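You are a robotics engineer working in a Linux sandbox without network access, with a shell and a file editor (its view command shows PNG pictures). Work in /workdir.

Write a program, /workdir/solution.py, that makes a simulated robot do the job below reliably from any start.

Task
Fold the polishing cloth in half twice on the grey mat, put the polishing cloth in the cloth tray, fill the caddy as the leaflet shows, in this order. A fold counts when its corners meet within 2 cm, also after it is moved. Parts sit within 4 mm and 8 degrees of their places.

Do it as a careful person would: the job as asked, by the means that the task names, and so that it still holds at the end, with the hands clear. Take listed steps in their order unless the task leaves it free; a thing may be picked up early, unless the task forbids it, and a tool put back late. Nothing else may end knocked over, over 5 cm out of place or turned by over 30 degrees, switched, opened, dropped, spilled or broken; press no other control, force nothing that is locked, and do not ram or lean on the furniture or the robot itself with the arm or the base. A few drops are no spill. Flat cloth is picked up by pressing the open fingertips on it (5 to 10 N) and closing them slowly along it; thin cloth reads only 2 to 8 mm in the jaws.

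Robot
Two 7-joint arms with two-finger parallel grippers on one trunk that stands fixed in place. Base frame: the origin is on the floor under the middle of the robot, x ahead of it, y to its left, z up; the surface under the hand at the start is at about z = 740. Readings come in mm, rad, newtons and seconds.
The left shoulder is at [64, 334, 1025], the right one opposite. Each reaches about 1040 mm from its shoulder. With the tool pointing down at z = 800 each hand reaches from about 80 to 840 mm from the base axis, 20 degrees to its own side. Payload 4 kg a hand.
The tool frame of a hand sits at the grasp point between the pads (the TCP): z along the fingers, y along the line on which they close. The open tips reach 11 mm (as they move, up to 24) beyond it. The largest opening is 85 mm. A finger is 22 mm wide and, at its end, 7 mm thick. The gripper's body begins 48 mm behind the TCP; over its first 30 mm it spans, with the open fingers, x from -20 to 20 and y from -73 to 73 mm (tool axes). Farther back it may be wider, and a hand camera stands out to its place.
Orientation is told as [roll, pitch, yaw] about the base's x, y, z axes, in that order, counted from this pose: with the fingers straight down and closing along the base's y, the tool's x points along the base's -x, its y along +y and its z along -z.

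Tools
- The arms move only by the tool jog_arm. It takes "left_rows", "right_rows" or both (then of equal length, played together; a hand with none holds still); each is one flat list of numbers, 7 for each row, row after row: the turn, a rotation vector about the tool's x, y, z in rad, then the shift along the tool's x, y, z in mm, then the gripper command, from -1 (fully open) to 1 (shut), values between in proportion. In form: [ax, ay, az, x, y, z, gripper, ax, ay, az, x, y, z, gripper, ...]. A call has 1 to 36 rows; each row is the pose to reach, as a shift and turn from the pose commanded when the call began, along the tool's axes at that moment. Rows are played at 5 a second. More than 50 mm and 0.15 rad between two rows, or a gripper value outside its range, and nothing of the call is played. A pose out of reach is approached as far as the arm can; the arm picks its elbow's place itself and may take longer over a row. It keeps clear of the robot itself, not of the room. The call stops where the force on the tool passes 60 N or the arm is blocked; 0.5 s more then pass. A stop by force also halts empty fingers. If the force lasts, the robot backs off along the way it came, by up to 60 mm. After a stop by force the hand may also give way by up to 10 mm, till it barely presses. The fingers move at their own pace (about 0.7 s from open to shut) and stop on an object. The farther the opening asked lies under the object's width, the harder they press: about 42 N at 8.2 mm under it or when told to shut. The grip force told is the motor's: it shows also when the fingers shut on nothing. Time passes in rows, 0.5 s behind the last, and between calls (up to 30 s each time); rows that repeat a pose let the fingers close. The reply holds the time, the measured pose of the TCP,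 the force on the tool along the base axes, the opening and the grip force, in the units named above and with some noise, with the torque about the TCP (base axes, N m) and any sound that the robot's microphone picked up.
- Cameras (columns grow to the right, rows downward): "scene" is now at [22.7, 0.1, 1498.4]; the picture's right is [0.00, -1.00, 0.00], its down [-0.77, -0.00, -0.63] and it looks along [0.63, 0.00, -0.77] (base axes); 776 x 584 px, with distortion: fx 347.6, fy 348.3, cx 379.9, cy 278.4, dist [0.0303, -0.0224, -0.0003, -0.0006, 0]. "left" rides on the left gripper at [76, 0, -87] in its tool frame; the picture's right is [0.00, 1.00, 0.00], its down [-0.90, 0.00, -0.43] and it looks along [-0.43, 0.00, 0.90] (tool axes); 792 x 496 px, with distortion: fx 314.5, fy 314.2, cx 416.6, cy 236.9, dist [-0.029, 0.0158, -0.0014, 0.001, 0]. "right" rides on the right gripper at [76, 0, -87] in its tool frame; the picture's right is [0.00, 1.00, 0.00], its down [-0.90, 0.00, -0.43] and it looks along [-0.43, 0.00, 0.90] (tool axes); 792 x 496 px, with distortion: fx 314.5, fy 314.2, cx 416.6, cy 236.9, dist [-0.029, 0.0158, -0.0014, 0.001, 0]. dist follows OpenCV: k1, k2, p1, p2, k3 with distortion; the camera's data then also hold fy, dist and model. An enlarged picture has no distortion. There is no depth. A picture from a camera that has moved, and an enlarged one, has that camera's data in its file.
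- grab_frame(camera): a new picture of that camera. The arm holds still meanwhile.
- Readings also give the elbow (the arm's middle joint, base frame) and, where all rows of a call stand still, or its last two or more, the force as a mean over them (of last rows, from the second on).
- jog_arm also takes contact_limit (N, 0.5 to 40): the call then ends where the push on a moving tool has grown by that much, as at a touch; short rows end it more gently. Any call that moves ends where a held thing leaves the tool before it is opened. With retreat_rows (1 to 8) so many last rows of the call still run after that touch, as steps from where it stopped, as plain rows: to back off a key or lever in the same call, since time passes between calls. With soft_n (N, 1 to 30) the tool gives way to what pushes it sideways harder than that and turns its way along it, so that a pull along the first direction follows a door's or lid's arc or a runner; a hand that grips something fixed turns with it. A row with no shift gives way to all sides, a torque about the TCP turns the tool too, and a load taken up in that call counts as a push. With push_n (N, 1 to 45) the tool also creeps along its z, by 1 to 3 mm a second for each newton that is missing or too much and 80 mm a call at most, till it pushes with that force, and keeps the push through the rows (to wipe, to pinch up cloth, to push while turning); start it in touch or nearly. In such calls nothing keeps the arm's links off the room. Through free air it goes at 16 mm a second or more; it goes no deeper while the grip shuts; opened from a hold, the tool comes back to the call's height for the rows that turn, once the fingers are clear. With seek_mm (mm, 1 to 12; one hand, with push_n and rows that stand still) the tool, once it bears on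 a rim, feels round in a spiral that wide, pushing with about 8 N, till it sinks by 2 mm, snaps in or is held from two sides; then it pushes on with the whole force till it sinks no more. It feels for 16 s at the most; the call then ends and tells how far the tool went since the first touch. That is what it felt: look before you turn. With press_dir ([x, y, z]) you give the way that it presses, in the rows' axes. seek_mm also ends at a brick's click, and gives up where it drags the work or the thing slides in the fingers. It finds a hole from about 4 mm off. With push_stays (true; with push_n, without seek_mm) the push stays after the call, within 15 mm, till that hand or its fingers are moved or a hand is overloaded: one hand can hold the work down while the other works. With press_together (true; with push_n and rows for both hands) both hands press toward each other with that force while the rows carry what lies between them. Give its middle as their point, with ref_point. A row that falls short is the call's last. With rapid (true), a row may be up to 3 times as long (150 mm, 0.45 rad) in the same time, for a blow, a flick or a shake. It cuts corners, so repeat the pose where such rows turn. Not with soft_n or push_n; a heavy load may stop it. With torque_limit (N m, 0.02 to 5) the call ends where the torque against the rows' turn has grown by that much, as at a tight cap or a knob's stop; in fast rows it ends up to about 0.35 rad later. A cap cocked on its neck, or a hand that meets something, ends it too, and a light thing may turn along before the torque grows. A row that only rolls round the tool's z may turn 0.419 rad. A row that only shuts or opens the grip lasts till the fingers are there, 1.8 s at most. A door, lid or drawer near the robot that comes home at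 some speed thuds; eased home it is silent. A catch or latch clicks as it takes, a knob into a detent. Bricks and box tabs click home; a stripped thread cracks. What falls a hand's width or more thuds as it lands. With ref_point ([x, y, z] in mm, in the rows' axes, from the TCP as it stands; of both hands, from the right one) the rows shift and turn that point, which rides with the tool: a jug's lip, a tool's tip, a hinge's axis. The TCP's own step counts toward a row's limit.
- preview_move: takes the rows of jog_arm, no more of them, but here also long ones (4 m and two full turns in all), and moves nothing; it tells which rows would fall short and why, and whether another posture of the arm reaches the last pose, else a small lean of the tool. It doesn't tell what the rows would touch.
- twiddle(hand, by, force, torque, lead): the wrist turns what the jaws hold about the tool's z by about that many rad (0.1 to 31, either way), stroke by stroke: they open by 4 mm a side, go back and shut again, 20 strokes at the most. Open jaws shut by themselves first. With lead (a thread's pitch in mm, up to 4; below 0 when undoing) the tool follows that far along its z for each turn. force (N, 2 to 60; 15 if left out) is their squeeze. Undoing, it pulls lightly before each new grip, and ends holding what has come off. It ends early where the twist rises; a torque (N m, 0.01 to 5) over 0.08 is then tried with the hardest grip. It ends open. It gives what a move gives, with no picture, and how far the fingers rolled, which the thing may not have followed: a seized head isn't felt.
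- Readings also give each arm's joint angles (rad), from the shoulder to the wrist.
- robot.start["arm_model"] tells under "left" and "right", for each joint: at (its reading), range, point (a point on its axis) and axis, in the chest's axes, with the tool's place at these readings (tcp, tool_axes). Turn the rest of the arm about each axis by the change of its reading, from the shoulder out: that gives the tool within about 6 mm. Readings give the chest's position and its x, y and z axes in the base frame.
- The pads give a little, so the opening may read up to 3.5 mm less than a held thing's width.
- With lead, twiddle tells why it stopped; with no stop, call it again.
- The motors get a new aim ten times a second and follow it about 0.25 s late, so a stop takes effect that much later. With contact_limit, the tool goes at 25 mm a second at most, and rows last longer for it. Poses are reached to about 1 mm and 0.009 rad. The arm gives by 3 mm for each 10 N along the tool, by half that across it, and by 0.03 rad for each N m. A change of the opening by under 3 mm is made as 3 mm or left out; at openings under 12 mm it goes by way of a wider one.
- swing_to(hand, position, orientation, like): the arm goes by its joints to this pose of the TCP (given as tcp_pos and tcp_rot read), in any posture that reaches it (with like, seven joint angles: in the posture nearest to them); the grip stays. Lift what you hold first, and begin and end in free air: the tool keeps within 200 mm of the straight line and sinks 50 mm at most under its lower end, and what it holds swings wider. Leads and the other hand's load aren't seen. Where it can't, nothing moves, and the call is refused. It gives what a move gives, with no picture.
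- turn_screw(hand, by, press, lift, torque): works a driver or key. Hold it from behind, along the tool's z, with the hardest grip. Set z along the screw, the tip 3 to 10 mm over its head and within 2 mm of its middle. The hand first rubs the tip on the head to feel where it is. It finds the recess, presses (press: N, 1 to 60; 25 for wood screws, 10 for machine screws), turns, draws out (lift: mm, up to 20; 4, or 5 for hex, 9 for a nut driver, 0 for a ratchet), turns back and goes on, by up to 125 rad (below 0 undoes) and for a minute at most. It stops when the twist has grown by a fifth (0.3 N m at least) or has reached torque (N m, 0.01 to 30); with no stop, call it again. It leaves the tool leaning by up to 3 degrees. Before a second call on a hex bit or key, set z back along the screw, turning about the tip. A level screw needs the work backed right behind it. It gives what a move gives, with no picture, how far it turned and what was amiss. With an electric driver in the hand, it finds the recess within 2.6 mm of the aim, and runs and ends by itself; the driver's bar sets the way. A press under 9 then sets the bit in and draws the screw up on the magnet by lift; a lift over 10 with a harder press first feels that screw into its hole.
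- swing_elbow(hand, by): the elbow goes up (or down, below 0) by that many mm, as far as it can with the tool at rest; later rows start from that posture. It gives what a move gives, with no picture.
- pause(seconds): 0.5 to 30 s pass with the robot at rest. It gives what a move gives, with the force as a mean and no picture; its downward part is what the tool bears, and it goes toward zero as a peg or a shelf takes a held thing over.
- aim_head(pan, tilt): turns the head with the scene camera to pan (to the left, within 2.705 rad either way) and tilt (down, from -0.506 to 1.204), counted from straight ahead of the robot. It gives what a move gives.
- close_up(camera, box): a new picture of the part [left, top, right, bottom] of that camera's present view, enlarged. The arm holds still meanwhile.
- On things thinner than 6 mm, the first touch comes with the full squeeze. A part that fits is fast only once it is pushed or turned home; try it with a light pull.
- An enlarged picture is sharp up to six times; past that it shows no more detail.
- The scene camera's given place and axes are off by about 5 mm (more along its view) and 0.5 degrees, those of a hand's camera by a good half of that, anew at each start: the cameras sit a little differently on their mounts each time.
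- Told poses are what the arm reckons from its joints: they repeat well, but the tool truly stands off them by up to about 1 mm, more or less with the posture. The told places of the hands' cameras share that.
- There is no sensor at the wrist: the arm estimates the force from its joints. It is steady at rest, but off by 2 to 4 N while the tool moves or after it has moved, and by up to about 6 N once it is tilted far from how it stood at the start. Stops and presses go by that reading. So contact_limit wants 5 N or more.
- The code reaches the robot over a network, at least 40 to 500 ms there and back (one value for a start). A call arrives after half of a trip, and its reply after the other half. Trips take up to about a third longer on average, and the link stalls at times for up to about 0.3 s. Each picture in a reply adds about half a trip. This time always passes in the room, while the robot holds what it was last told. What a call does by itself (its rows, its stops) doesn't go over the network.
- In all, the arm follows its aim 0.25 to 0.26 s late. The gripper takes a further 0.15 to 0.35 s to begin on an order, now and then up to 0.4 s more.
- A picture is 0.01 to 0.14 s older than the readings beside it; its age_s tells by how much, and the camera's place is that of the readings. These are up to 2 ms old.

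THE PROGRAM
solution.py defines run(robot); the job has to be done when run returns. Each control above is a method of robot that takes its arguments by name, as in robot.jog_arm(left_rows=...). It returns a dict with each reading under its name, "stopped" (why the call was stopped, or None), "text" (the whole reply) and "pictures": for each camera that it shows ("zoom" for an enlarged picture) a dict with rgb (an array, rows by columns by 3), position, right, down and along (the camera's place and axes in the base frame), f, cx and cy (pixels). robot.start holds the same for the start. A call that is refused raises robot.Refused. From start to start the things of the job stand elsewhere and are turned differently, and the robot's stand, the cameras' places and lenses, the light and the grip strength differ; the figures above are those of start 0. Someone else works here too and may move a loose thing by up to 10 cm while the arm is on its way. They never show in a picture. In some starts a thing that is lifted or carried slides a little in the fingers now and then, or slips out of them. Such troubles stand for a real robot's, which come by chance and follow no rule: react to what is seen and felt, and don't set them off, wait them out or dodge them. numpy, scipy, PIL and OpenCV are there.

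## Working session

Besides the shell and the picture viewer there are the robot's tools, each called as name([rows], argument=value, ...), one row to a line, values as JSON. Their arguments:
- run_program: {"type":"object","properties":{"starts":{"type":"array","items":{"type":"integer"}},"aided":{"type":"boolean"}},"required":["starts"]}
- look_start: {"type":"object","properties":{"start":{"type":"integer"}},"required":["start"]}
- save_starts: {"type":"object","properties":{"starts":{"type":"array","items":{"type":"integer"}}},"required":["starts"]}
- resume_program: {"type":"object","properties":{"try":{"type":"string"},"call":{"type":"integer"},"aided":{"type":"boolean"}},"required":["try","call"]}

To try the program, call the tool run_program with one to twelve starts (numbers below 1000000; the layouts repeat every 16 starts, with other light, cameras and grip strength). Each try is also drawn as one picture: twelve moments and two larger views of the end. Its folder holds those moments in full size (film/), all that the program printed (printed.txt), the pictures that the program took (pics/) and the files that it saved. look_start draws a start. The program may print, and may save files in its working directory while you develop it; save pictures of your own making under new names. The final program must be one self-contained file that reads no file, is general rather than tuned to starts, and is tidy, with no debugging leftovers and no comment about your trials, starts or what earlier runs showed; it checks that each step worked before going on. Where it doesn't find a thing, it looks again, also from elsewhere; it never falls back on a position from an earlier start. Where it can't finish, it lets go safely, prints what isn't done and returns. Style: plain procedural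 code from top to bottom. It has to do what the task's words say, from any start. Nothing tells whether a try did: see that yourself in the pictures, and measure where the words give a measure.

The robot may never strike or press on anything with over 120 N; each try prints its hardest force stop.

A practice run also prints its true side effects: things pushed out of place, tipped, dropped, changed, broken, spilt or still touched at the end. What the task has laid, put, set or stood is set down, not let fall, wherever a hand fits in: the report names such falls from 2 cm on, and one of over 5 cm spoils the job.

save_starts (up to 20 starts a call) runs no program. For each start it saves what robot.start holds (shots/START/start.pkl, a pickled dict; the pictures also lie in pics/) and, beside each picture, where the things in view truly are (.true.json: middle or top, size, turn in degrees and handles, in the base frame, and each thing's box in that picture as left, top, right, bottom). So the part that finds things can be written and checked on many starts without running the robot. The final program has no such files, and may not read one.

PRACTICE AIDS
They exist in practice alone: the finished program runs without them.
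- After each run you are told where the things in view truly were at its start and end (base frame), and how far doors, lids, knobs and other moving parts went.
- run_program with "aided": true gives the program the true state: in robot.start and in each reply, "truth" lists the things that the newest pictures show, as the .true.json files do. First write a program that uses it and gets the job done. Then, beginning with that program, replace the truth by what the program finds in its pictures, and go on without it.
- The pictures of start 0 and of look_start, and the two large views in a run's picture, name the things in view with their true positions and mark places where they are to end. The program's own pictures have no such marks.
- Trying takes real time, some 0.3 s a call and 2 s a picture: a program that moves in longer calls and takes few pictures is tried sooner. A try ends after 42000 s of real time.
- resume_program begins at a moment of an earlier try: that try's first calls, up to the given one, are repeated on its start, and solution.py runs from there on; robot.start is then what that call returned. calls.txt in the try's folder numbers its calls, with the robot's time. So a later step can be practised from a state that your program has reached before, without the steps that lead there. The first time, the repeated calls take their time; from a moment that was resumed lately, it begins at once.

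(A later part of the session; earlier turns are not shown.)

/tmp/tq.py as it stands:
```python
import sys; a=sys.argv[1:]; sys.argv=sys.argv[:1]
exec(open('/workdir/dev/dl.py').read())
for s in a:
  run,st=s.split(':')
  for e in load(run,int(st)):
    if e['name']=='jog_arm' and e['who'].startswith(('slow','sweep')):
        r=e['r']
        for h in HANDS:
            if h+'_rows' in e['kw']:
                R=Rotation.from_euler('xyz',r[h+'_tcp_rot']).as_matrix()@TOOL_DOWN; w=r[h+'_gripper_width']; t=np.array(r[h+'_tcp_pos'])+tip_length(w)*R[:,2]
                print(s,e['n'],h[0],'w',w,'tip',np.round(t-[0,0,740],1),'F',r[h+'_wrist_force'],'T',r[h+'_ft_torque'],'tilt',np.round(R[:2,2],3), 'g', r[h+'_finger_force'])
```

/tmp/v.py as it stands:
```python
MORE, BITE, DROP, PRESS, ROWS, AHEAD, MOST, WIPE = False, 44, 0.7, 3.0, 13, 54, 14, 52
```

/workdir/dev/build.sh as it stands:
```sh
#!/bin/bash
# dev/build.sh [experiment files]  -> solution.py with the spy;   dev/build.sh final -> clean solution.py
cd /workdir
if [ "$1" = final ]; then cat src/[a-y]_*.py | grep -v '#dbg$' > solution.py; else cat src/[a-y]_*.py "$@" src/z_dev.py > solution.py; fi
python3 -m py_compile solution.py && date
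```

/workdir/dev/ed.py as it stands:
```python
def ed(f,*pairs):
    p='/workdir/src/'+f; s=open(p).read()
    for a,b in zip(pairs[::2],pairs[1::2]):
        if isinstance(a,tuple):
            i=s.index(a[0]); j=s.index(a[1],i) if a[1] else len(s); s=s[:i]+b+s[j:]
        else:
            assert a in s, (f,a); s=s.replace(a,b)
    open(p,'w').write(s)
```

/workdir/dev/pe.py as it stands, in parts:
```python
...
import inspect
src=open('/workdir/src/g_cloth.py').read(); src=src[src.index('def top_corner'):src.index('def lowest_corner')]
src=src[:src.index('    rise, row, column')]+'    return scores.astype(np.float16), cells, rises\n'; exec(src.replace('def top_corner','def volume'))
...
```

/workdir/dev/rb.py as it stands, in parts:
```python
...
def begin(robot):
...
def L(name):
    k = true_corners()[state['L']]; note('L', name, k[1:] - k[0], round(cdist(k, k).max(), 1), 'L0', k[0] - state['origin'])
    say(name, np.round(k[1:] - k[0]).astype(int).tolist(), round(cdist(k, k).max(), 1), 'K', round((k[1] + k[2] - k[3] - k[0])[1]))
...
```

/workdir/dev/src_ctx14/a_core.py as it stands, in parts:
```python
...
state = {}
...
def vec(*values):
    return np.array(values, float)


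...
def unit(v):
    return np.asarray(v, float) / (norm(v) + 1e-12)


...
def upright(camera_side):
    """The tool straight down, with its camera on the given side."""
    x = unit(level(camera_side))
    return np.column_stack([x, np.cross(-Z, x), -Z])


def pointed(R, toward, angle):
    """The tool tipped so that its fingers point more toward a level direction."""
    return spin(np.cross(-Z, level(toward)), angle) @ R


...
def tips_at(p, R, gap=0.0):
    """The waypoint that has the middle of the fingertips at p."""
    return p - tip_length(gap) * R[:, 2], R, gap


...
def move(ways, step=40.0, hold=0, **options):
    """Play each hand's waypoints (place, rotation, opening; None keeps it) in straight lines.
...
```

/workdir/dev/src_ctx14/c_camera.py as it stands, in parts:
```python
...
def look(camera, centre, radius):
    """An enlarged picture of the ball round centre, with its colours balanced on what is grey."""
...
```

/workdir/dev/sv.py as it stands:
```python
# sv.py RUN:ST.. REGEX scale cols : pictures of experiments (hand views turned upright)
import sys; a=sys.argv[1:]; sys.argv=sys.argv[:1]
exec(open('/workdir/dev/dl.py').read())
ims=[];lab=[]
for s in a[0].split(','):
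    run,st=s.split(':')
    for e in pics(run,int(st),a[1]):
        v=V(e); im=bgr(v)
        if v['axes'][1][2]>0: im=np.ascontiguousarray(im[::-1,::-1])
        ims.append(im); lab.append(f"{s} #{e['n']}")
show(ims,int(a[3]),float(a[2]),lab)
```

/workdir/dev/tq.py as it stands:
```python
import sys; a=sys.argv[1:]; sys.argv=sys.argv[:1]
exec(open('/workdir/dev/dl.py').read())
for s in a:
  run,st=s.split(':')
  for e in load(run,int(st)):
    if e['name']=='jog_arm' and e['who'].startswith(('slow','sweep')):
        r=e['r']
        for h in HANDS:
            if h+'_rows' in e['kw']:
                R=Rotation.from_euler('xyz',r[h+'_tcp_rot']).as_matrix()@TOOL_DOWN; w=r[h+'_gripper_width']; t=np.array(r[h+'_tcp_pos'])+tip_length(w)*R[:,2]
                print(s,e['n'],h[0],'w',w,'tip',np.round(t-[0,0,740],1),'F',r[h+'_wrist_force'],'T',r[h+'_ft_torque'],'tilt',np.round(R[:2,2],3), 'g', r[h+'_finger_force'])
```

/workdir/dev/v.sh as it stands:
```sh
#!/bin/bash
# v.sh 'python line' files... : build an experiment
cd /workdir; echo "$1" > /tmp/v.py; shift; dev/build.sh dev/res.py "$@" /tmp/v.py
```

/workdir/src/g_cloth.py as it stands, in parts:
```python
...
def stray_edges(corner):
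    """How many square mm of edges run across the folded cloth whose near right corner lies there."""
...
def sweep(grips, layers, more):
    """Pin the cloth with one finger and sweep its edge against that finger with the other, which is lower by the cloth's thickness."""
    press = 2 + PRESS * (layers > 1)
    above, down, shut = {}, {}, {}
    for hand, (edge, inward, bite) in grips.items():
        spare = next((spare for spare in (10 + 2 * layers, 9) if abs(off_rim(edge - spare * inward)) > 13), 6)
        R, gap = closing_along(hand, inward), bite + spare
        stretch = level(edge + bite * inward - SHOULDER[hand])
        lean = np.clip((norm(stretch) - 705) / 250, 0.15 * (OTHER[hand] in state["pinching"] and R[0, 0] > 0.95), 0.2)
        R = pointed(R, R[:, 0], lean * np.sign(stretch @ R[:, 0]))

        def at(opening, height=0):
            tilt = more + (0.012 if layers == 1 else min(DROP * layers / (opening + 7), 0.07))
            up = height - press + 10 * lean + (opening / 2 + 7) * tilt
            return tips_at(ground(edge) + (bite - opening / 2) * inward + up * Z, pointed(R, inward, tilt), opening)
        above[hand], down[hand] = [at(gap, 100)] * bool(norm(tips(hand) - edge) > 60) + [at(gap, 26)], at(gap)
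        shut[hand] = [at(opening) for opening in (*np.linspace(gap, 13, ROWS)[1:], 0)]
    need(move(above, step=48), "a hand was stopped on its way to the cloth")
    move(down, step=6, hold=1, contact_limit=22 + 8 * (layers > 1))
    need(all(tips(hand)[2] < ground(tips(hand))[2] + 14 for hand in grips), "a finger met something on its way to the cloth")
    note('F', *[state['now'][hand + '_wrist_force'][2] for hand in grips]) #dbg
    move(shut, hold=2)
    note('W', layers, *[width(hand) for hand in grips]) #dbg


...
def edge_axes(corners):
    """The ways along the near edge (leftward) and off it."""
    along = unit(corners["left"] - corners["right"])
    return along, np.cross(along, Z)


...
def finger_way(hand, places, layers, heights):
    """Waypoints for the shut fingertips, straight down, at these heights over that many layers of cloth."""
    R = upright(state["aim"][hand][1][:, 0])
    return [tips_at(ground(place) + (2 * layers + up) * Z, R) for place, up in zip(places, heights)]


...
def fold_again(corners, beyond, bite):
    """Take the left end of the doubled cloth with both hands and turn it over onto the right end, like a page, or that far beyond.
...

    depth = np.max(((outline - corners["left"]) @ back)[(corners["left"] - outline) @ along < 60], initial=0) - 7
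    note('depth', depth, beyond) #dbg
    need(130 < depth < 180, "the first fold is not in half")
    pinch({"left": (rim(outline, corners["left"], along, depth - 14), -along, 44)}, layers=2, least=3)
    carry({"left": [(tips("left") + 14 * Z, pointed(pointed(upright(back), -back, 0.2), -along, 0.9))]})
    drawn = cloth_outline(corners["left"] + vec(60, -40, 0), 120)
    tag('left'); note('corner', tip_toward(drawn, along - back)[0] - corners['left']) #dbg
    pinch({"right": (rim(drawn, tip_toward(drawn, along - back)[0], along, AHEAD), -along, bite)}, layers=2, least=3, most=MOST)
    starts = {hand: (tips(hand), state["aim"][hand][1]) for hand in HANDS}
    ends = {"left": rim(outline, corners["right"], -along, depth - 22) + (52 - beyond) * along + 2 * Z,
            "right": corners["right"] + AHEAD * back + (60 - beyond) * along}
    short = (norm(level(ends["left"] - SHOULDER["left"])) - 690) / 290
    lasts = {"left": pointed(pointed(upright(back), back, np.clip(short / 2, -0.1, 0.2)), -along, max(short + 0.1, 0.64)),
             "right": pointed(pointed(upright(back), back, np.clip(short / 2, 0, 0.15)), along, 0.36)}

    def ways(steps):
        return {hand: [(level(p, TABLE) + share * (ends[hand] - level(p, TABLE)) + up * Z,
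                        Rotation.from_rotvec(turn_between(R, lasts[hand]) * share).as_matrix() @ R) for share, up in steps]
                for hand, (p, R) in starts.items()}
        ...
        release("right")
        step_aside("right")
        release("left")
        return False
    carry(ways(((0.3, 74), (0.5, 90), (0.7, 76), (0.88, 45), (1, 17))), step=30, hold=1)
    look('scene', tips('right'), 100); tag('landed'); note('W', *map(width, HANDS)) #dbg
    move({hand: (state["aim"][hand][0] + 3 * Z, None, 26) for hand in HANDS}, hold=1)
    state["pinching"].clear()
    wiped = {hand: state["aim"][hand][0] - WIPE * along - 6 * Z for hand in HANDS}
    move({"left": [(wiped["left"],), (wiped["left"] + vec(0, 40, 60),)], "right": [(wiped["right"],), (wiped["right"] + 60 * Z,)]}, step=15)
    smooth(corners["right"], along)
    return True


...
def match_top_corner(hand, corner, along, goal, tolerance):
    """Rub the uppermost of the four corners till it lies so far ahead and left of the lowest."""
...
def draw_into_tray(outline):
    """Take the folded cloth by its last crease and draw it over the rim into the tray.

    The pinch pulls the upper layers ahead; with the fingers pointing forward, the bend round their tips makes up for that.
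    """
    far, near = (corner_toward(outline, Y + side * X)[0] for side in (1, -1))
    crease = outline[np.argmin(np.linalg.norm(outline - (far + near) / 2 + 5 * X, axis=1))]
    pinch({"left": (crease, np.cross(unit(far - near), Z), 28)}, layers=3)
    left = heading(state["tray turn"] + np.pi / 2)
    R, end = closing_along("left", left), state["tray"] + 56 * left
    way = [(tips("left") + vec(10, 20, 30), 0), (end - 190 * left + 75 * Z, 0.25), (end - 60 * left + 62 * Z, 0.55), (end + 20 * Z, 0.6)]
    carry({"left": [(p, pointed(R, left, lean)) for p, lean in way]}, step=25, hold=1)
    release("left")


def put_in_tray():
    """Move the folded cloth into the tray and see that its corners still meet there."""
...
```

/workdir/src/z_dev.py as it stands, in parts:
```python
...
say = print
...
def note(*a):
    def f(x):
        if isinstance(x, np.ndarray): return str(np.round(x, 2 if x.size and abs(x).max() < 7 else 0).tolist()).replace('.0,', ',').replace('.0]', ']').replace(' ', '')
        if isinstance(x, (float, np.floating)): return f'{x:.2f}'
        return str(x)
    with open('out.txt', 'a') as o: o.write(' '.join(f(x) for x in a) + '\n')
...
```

View /workdir/view/a.png

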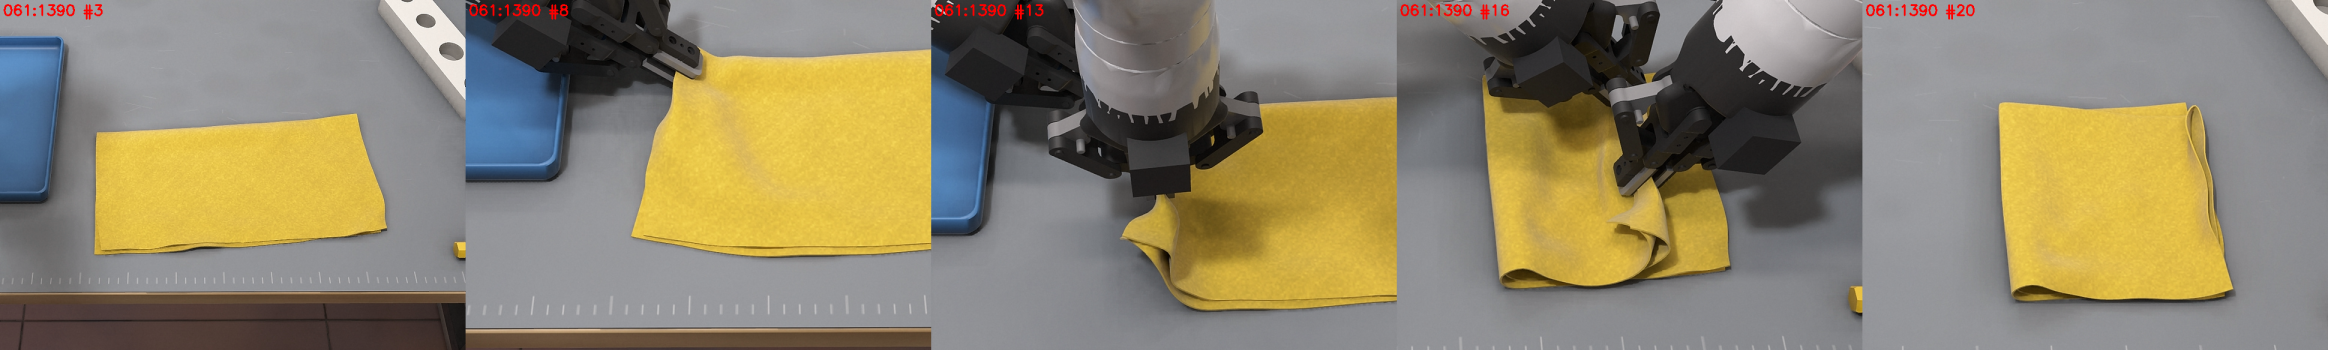

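```bash
cd /workdir
python3 - <<'EOF'
exec(open('/workdir/dev/ed.py').read())
ed('g_cloth.py',
"""    press = 2 + PRESS * (layers > 1)
""", """    press = 2 if layers == 1 else 5
""",
"min(DROP * layers / (opening + 7), 0.07)", "min(0.7 * layers / (opening + 7), 0.07)",
"np.linspace(gap, 13, ROWS)[1:]", "np.linspace(gap, 13, int(gap / 3.3) - 3)[1:]",
"move(shut, hold=2)", "move(shut, hold=4)",
"along, AHEAD), -along, bite)}, layers=2, least=3, most=MOST)", "along, 54), -along, bite)}, layers=2, least=3)",
"AHEAD * back", "62 * back", "WIPE * along", "52 * along", "28)}, layers=3)", "28)}, layers=4)")
EOF
grep -n "most" src/*.py | cut -c1-170
python3 - <<'EOF'
s=open('/workdir/src/g_cloth.py').read()
s=s.replace("""        shut[hand] = [at(opening) for opening in (*np.linspace(gap, 13, int(gap / 3.3) - 3)[1:], 0)]
""","""        shut[hand] = [at(opening) for opening in (*np.linspace(gap, 13, steps)[1:], 0)]
""").replace("""    press = 2 if layers == 1 else 5
""","""    press, steps = 2 if layers == 1 else 5, int(min(bite for _, _, bite in grips.values()) / 3.3)
""")
open('/workdir/src/g_cloth.py','w').write(s)
EOF
cat > dev/r10.py <<'EOF'

def experiment(robot):
    st, l, r = begin(robot)
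    corners = {p['hand']: p['low'] for p in (l, r)}
    fold_again(corners, 4.5, BITE); L('patted')
    if MORE:
        match_top_corner("right", corners["right"], edge_axes(corners)[0], (-1, -4.5), 6); L('twice'); put_in_tray(); L('tray')
    say([l.split()[1:] for l in open('out.txt') if l[:2] in ('W ', 'F ') or l[:5] in ('flap ', 'error')])
EOF
dev/v.sh "MORE, BITE = True, 44" dev/rb.py dev/r10.py
```

```text
src/f_parts.py:72:    """The pose with most room round it and above it, and its merit."""
src/g_cloth.py:265:def pinch(grips, layers=1, least=1.35, most=OPEN):
src/g_cloth.py:271:    for more, least, most in ((0, least, most), (0.015, least, most), (0.03, 0.9, OPEN)):
src/g_cloth.py:273:        state["pinching"].update({hand: bite for hand, (_, _, bite) in grips.items() if least <= width(hand) <= most})
src/g_cloth.py:339:    """Pinch the cloth as it lies: its nearest tip with the right hand, its edge near the leftmost tip with the left."""
src/g_cloth.py:681:    """Rub the uppermost of the four corners till it lies so far ahead and left of the lowest."""
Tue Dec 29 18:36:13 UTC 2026
```

resume_program(try="042_start1390", call=89, aided=true)

```text
start 1390: the program ran to its end; ended at 334 s after 98 calls; force stops 0; side effects: none; picture: runs/062_start1390/film.png
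truly, at the start (base frame, mm): polishing cloth middle [563.0, -33.0, 759.0], its own corners [[649.0, -15.0, 743.0], [618.0, -108.0, 742.0], [484.0, -33.0, 741.0], [527.0, 87.0, 741.0]], 28% lying open; grey mat top [698.0, -85.0, 740.0], turned -90.0 degrees; tray top [568.0, 250.0, 744.0], turned -90.0 degrees; four-hole caddy middle [666.0, -343.0, 754.0], turned 112.0 degrees; cleaner bottle middle [579.0, -508.0, 796.0], turned 113.0 degrees; dust blower middle [503.0, -362.0, 804.0], turned 32.0 degrees; swab tube middle [458.0, -501.0, 782.0], turned 83.0 degrees; lens brush middle [427.0, -301.0, 748.0], turned 107.0 degrees; cloth tray middle [568.0, 250.0, 751.0], turned -90.0 degrees
truly, at the end (base frame, mm): polishing cloth middle [568.0, 248.0, 749.0], its own corners [[495.0, 167.0, 745.0], [497.0, 191.0, 747.0], [494.0, 189.0, 745.0], [502.0, 167.0, 770.0]], 27% lying open; grey mat top [698.0, -85.0, 740.0], turned -90.0 degrees; tray top [568.0, 250.0, 744.0], turned -90.0 degrees; four-hole caddy middle [666.0, -343.0, 754.0], turned 112.0 degrees; cleaner bottle middle [579.0, -508.0, 796.0], turned 113.0 degrees; dust blower middle [503.0, -362.0, 804.0], turned 32.0 degrees; swab tube middle [458.0, -501.0, 782.0], turned 83.0 degrees; lens brush middle [392.0, -363.0, 748.0], turned 90.0 degrees; cloth tray middle [568.0, 250.0, 751.0], turned -90.0 degrees; scrap tray middle [638.0, 480.0, 754.0], turned -90.0 degrees; game controller middle [574.0, 685.0, 751.0], turned -90.0 degrees; controller faceplate middle [598.0, 685.0, 761.0], turned -90.0 degrees
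patted [[-1, -6, 4], [0, -18, 1], [25, 43, 9]] 66.4 K -67
twice [[1, -12, 4], [4, -32, 0], [25, 20, 13]] 57.6 K -64
tray [[3, 2, 2], [1, -22, 0], [8, -22, 25]] 34.2 K 2
[['10.30'], ['2', '6.80'], ['5.60'], ['2', '4.30'], ['4.30', '4.30'], ['14'], ['0.90'], ['0.70'], ['[5,-25,0]'], ['0.10'], ['3.10'], ['[5,-9,0]'], ['-0.60'], ['-0.80'], ['1.70'], ['[4.16,-5.32,0]'], ['8.50'], ['4', '3.60'], ['[-3,-28,0]'], ['1.20'], ['4.70'], ['[3,-14,0]'], ['1.00'], ['2.20'], ['1.10'], ['[-4,8,0]']]
```

```bash
cd /workdir; python3 dev/sv.py 062:1390 '^(stray.*|fold_again<experiment|cloth_outline<folded.*) scene' 0.6 5; python3 dev/tq.py 062:1390 | cut -c1-150; grep '^P \|^rub' runs/062_start1390/out.txt | cut -c1-200
```

```text
062:1390 4 l w 58.3 tip [526.   71.4  21.9] F [-0.3, -1.7, 2.8] T [0.2, -0.09, 0.02] tilt [ 0.007 -0.024] g 0.0
062:1390 5 l w 59.0 tip [525.6  71.5   0.8] F [-1.5, -0.7, 10.3] T [0.16, 0.18, 0.11] tilt [ 0.007 -0.025] g 2.2
062:1390 6 l w 6.8 tip [530.7  46.5   1.3] F [-1.1, 4.5, 14.3] T [0.28, -0.22, 0.0] tilt [ 0.014 -0.071] g 12.2
062:1390 9 r w 58.0 tip [462.8  60.9  23.6] F [0.3, 2.3, -1.5] T [-0.25, -0.03, -0.09] tilt [ 0.149 -0.009] g 0.0
062:1390 10 r w 58.3 tip [463.2  61.1   0.8] F [-2.1, -1.3, 5.6] T [0.04, -0.01, -0.11] tilt [ 0.151 -0.01 ] g 1.1
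062:1390 11 r w 4.3 tip [466.6  34.9   1.4] F [0.2, 4.5, 5.6] T [-0.15, 0.04, -0.06] tilt [ 0.155 -0.049] g 35.8
062:1390 58 l w 46.4 tip [477.9 -97.7  22.3] F [0.0, -0.2, 0.2] T [0.05, -0.09, 0.03] tilt [ 0.006 -0.052] g 0.1
062:1390 59 l w 46.8 tip [478.5 -97.9   1.6] F [-0.4, 0.6, 8.5] T [0.15, 0.06, 0.0] tilt [ 0.006 -0.056] g 1.4
062:1390 60 l w 3.6 tip [ 482.3 -121.3    2.6] F [-1.3, 2.0, 12.7] T [0.22, -0.24, 0.09] tilt [ 0.012 -0.072] g 35.7
P r 4 [11,-138,13] [13,-176] err [-28,-25,3] [-1,-20] mem [2.68,-2.23] rel [[0,-18,1],[-1,-6,4],[0,0,0],[25,43,9]] [3, 2] 66
rub right [33,-114,0] [3,-28,0]
P r 4 [12,-154,13] [17,-154] err [-27,-22,-1] [3.68,1.77] mem [3.68,-2.23] rel [[4,-32,0],[1,-12,4],[0,0,0],[25,24,13]] [3, 2] 61
rub right [127,-126,0] [4.62,0.42,0]
rub right [35,-131,0] [1,-10,0]
P r 4 [12,-157,13] [17,-157] err [-26,-21,-1] [3.68,-1.48] mem [3.68,-2.23] rel [[4,-32,0],[1,-12,4],[0,0,0],[25,20,13]] [3, 2] 58
P l 4 [98,281,17] [95,246] err [-24,-18,-5] [2,-15] mem [5,-13] rel [[3,-14,1],[3,3,3],[0,0,0],[30,38,16]] [3, 2] 60
rub left [119,302,4] [-3,-31,0]
P l 4 [92,266,17] [94,241] err [-27,-5,-10] [1,-20] mem [2,-15] rel [[2,-20,-1],[2,2,1],[0,0,0],[27,11,21]] [3, 2] 45
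rub left [210,284,4] [3.8,0.02,0]
rub left [217,289,4] [0,-14,-0]
P l 4 [99,245,13] [93,237] err [-1,6,-17] [1,-24] mem [2,-15] rel [[1,-22,0],[3,2,2],[0,0,0],[8,-22,25]] [3, 2] 34
```

View /workdir/view/a.png

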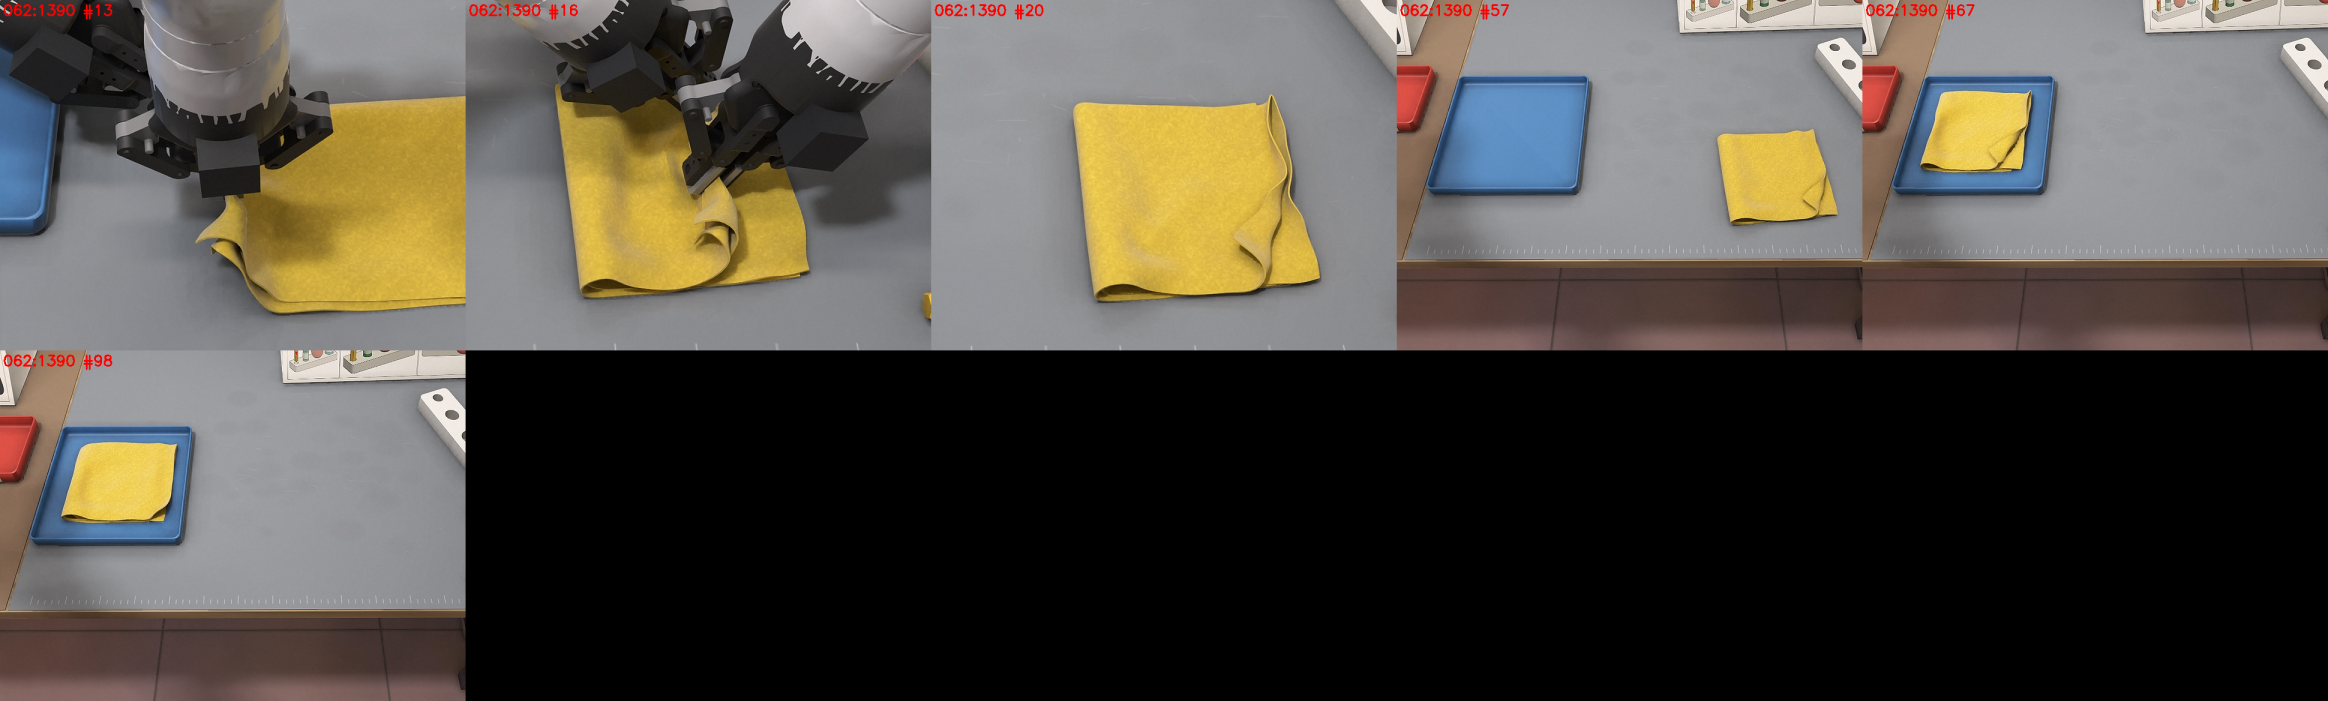

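```bash
cd /workdir
cat > dev/r17.py <<'EOF'

def experiment(robot):
    st, l, r = begin(robot)
    corners = {p['hand']: p['low'] for p in (l, r)}
    fold_again(corners, 4.5, BITE)
    say([l.split()[1:] for l in open('out.txt') if l[:2] in ('W ', 'F ') or l[:5] in ('flap ', 'error')])
def smooth(corner, along):
    back = np.cross(along, Z)
    stray_edges(corner); L('wiped')
    pin = corner + 38 * back + 128 * along
    R = pointed(upright(back), -along, 0.55)
    move({'left': [tips_at(pin + up * Z, R) for up in (90, 30)], 'right': [tips_at(corner + 40 * back + 40 * along + up * Z, upright(back)) for up in (90, 50)]}, step=48)
    move({'left': tips_at(pin + PIN * Z, R)}, step=8, hold=1); note('F', state['now']['left_wrist_force'][2])
    for ahead in AHEADS:
        way = unit(corner + ahead * back - pin)
        move({'right': finger_way('right', corner + ahead * back - np.outer((66, 66), way), 4, (40, 20))}, step=40)
        move({'right': finger_way('right', corner + ahead * back - np.outer((66, 4), way), 4, (UP, UP))}, step=9, hold=1); note('F', state['now']['right_wrist_force'][2])
        move({'right': finger_way('right', corner + ahead * back - np.outer((4,), way), 4, (40,))}, step=20)
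        look('scene', corner + vec(60, 50, 0), 100); L('stroke')
    move({'left': tips_at(pin + 50 * Z, R)}, step=15)
    stray_edges(corner); L('ironed')
EOF
dev/v.sh "BITE, PIN, UP, AHEADS = 44, 4, -2, (55, 18)" dev/rb.py dev/r17.py
```

```text
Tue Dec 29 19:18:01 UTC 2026
```

resume_program(try="042_start1390", call=89, aided=true)

```text
start 1390: the program ran to its end; ended at 229 s after 33 calls; force stops 0; side effects: none; picture: runs/063_start1390/film.png
truly, at the start (base frame, mm): polishing cloth middle [563.0, -33.0, 759.0], its own corners [[649.0, -15.0, 743.0], [618.0, -108.0, 742.0], [484.0, -33.0, 741.0], [527.0, 87.0, 741.0]], 28% lying open; grey mat top [698.0, -85.0, 740.0], turned -90.0 degrees; tray top [568.0, 250.0, 744.0], turned -90.0 degrees; four-hole caddy middle [666.0, -343.0, 754.0], turned 112.0 degrees; cleaner bottle middle [579.0, -508.0, 796.0], turned 113.0 degrees; dust blower middle [503.0, -362.0, 804.0], turned 32.0 degrees; swab tube middle [458.0, -501.0, 782.0], turned 83.0 degrees; lens brush middle [427.0, -301.0, 748.0], turned 107.0 degrees; cloth tray middle [568.0, 250.0, 751.0], turned -90.0 degrees
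truly, at the end (base frame, mm): polishing cloth middle [483.0, -156.0, 744.0], its own corners [[421.0, -237.0, 748.0], [417.0, -233.0, 747.0], [416.0, -227.0, 741.0], [414.0, -237.0, 755.0]], 26% lying open; grey mat top [698.0, -85.0, 740.0], turned -90.0 degrees; tray top [568.0, 250.0, 744.0], turned -90.0 degrees; four-hole caddy middle [666.0, -343.0, 754.0], turned 112.0 degrees; cleaner bottle middle [579.0, -508.0, 796.0], turned 113.0 degrees; dust blower middle [503.0, -362.0, 804.0], turned 32.0 degrees; swab tube middle [458.0, -501.0, 782.0], turned 83.0 degrees; lens brush middle [392.0, -363.0, 748.0], turned 90.0 degrees; cloth tray middle [568.0, 250.0, 751.0], turned -90.0 degrees; scrap tray middle [638.0, 480.0, 754.0], turned -90.0 degrees
wiped [[2, -5, 6], [8, -8, 12], [1, -2, 20]] 20.1 K -11
stroke [[1, -5, 7], [6, -10, 7], [0, -8, 17]] 18.8 K -7
stroke [[1, -6, 6], [5, -10, 7], [-2, -10, 14]] 17.3 K -6
ironed [[1, -6, 6], [5, -10, 7], [-2, -10, 14]] 17.3 K -6
[['9.00'], ['2', '6.10'], ['5.50'], ['2', '4.30'], ['5.00', '4.00'], ['0'], ['5.50'], ['0.90'], ['-0.50'], ['0']]
```

```bash
cd /workdir; python3 dev/sv.py 063:1390 '^(stray.*|smooth.*) scene' 0.65 4
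```

```text
(no output)
```

View /workdir/view/a.png

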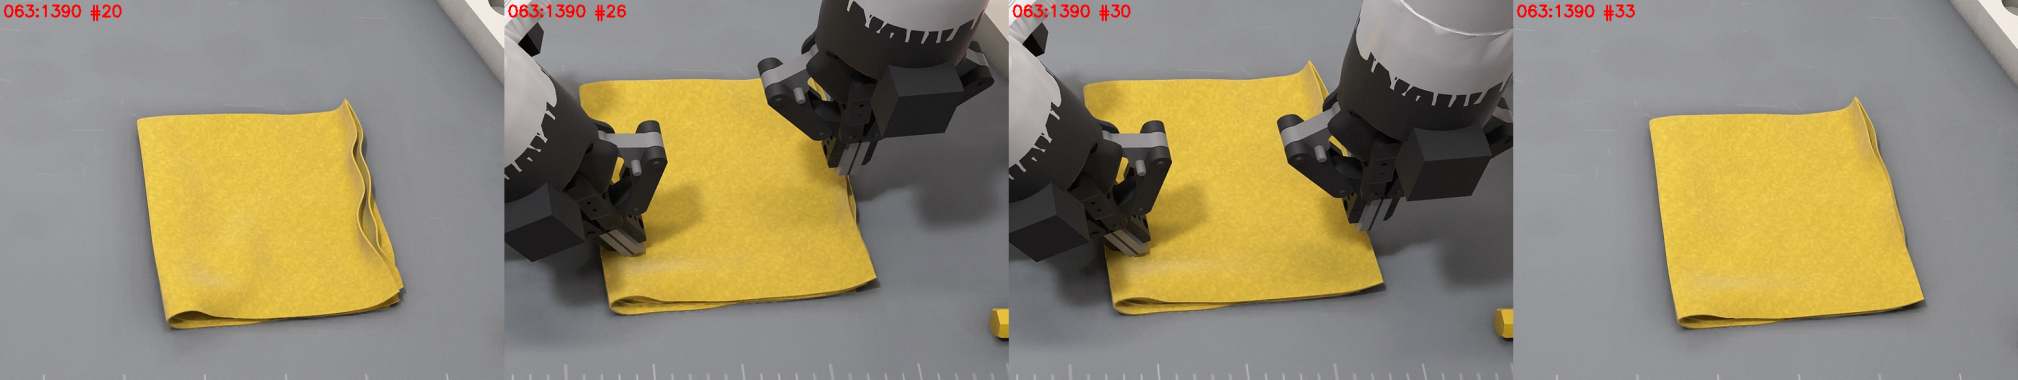

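```bash
cd /workdir; grep -h '^P [lr] 2\|^rub\|^errors\|FAILED' runs/042_start1387/out.txt | cut -c1-150 | head -50; for s in 1377 1378 1379 1380 1381 1382 1383 1384 1385 1388 1390; do echo $s $(grep -h '^P [lr] 2' runs/042_start$s/out.txt | awk '{print $2,$7,$8}' | head -10); done
```

```text
P l 2 [20,138,7] [-2,152] err [-1.68,-1.87,4] [-2.18,0.63] mem [2.32,1.13] rel [[29,-301,2],[22,-12,2],[0,0,0],[10,-310,3]] [1, 2] 310
P r 2 [38,-146,7] [8,-160] err [10,3,4] [-1.68,-1.87] mem [-0.68,0.13] rel [[19,9,-1],[12,298,-1],[-10,310,-3],[0,0,0]] [0, 3] 310
errors [-20,8,0] [-28,-16,0]
rub left [46,113,0] [-20,5,0] right [63,-120,0] [-28,-14,0]
P l 2 [-3,142,6] [-2,152] err [-16,4,4] [-2.18,0.63] mem [-2.18,0.63] rel [[11,-309,2],[14,-13,1],[0,0,0],[8,-311,0]] [1, 2] 311
P r 2 [14,-148,6] [6,-161] err [3,9,3] [-2.18,-1.37] mem [0.32,-0.87] rel [[3,2,2],[6,298,1],[-8,311,0],[0,0,0]] [0, 3] 311
errors [2.51,3.68,0] [-6,-14,0]
rub right [39,-122,0] [-6,-12,0]
P l 2 [-7,132,7] [-1,152] err [-2.93,-0.12,6] [-2.68,0.63] mem [-4.18,0.63] rel [[2,-318,1],[-6,-19,0],[0,0,0],[4,-314,0]] [1, 2] 318
P r 2 [12,-161,7] [2,-167] err [8,6,5] [-3.68,-4.87] mem [-0.18,1.63] rel [[-2,-4,1],[-10,295,0],[-4,314,0],[0,0,0]] [0, 3] 318
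errors [9,14,0] [-8,-8,0]
rub left [103,113,0] [11,0,-0]
rub left [28,108,0] [-0,11,0] right [37,-135,0] [-8,-5,0]
P l 2 [-3,136,6] [-0,153] err [-0.68,0.88,5] [-2.18,0.13] mem [-2.68,-0.37] rel [[-15,-306,0],[-4,-17,0],[0,0,0],[4,-315,1]] [1, 2] 315
P r 2 [-2,-159,7] [-14,-155] err [12,-5,6] [-20,7] mem [-3.68,-4.87] rel [[-19,9,-1],[-8,298,-1],[-4,315,-1],[0,0,0]] [0, 3] 315
errors [5,10,0] [-11,1,0]
rub left [107,117,0] [6.48,0.15,-0]
rub left [28,112,0] [-0,7,0] right [23,-133,0] [-11,-0,0]
P l 2 [-2,142,6] [-0,153] err [-1.43,1.88,4] [-2.18,0.13] mem [-2.18,0.13] rel [[-25,-307,0],[-2,-12,1],[0,0,0],[-6,-314,3]] [1, 2] 314
P r 2 [-14,-157,7] [-25,-156] err [10,-3,6] [-21,6] mem [-10,6] rel [[-19,7,-3],[4,302,-2],[6,314,-3],[0,0,0]] [0, 3] 314
errors [3.51,4.18,0] [-9,-1,0]
rub right [19,-54,0] [1,9,0]
rub right [15,-144,0] [-18,1,0]
rub right [3,-53,0] [1,9,0]
rub left [197,296,4] [11,2,0]
rub left [192,302,4] [15,5,0]
1377 l [-0.76,1.99,6] [-1.01,-3.51] r [9,-3,4] [-1.51,-1.51] l [-0.76,0.74,5] [-1.01,2.49] r [-0.76,-1.01,4] [-1.51,1.49] l [-1.76,1.49,5] [-1.51,1.49] r [5,-7,-4] [-2.01,-1.01]
1378 l [-24,-1,3] [-1.64,0.86] r [0.86,-0.89,-5] [-3.14,-0.14] l [-21,2,3] [-1.64,1.36] r [0.61,0.36,-6] [-2.14,-0.14]
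1379 l [0.06,-0.05,-2] [-3.19,-2.8] r [-1,-7,4] [-2.19,-1.3] l [-0.19,-0.05,-1] [-2.19,1.7] r [-1.44,-1.3,5] [-2.19,-0.3] l [-0.94,-0.8,-2] [3.06,1.7] r [-1.69,-1.55,4] [-2.19,-0.3] l [-1.19,-1.8,-1] [-1.19,0.7] r [-1.19,-1.8,5] [-1.19,-1.8] l [-1.44,-0.05,-1] [-1.69,1.2] r [-2.19,-0.05,6] [0.81,3.2]
1380 l [-0.78,1.53,6] [-1.03,1.53] r [-0.28,2.53,-3] [7,3] l [-2.03,2.78,4] [-1.03,0.78] r [-3.78,-0.47,-4] [7,3] l [-1.03,2.28,4] [-1.03,-1.72] r [-1.28,1.78,-4] [-1.03,-2.47] l [0.22,1.78,3] [-1.03,2.28] r [-0.53,3.28,-4] [-1.03,-2.47]
1381 l [1.09,1.11,4] [-0.41,1.86] r [-1.16,2.86,-6] [5.84,0.36] l [-2.16,1.86,4] [3.84,1.86] r [-4.16,0.86,-5] [-2.16,-0.14] l [-1.91,2.11,4] [-0.66,1.86] r [-0.41,-0.89,-4] [-2.16,-0.64]
1382 l [0,11,3] [-0.55,-4.87] r [0.2,0.88,-2] [-1.8,-1.37] l [-0.55,2.13,4] [-2.05,1.63] r [-1.3,-0.37,2] [-2.3,-2.37] l [-1.3,0.63,4] [-1.55,2.13] r [1.45,-2.37,-6] [-2.8,-2.37] l [-1.55,0.38,6] [0.45,2.13] r [-3.55,-5.87,-5] [-2.8,-2.37]
1383 l [-15,3,4] [-0.81,0.51] r [5,8,3] [-0.81,1.01] l [-14,1,4] [-0.81,0.51] r [-0.31,0.51,3] [-0.81,2.01]
1384 l [-12,3,2] [-1.53,-2.15] r [-5,11,4] [-1.03,0.35] l [-1.03,-0.15,6] [-2.03,0.85] r [0.22,0.6,2] [-1.03,0.35] l [-5.03,3.1,3] [-0.03,-0.15] r [-0.28,1.1,-3] [-1.03,0.35]
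1385 l [0.81,-0.03,5] [-3.19,-0.28] r [4.31,-4.28,-6] [-3.19,-1.28] l [1.81,0.22,5] [-0.69,0.72] r [0.81,-2.03,-5] [-3.69,-1.28] l [0.31,-0.28,2] [-1.19,1.22] r [6.31,-4.03,-6] [-3.19,-1.78] l [0.31,-0.53,4] [-1.19,-1.53] r [3.06,-6.53,-5] [1.06,-0.53]
1388 l [26,25,0] [-1.05,1.29] r [-6,8,4] [-1.05,-1.71] l [-0.8,0.54,3] [-1.55,1.29] r [-0.55,3.54,-2] [-0.05,-2.21] l [-0.05,0.04,2] [-2.05,1.79] r [0.7,0.29,-1] [-0.55,-2.71] l [-1.3,0.54,4] [-1.05,1.29] r [0.95,3.04,-3] [-1.05,-1.71]
1390 l [0.93,-0.48,3] [-0.82,1.77] r [-0.57,2.27,1] [2.68,-2.23]
```

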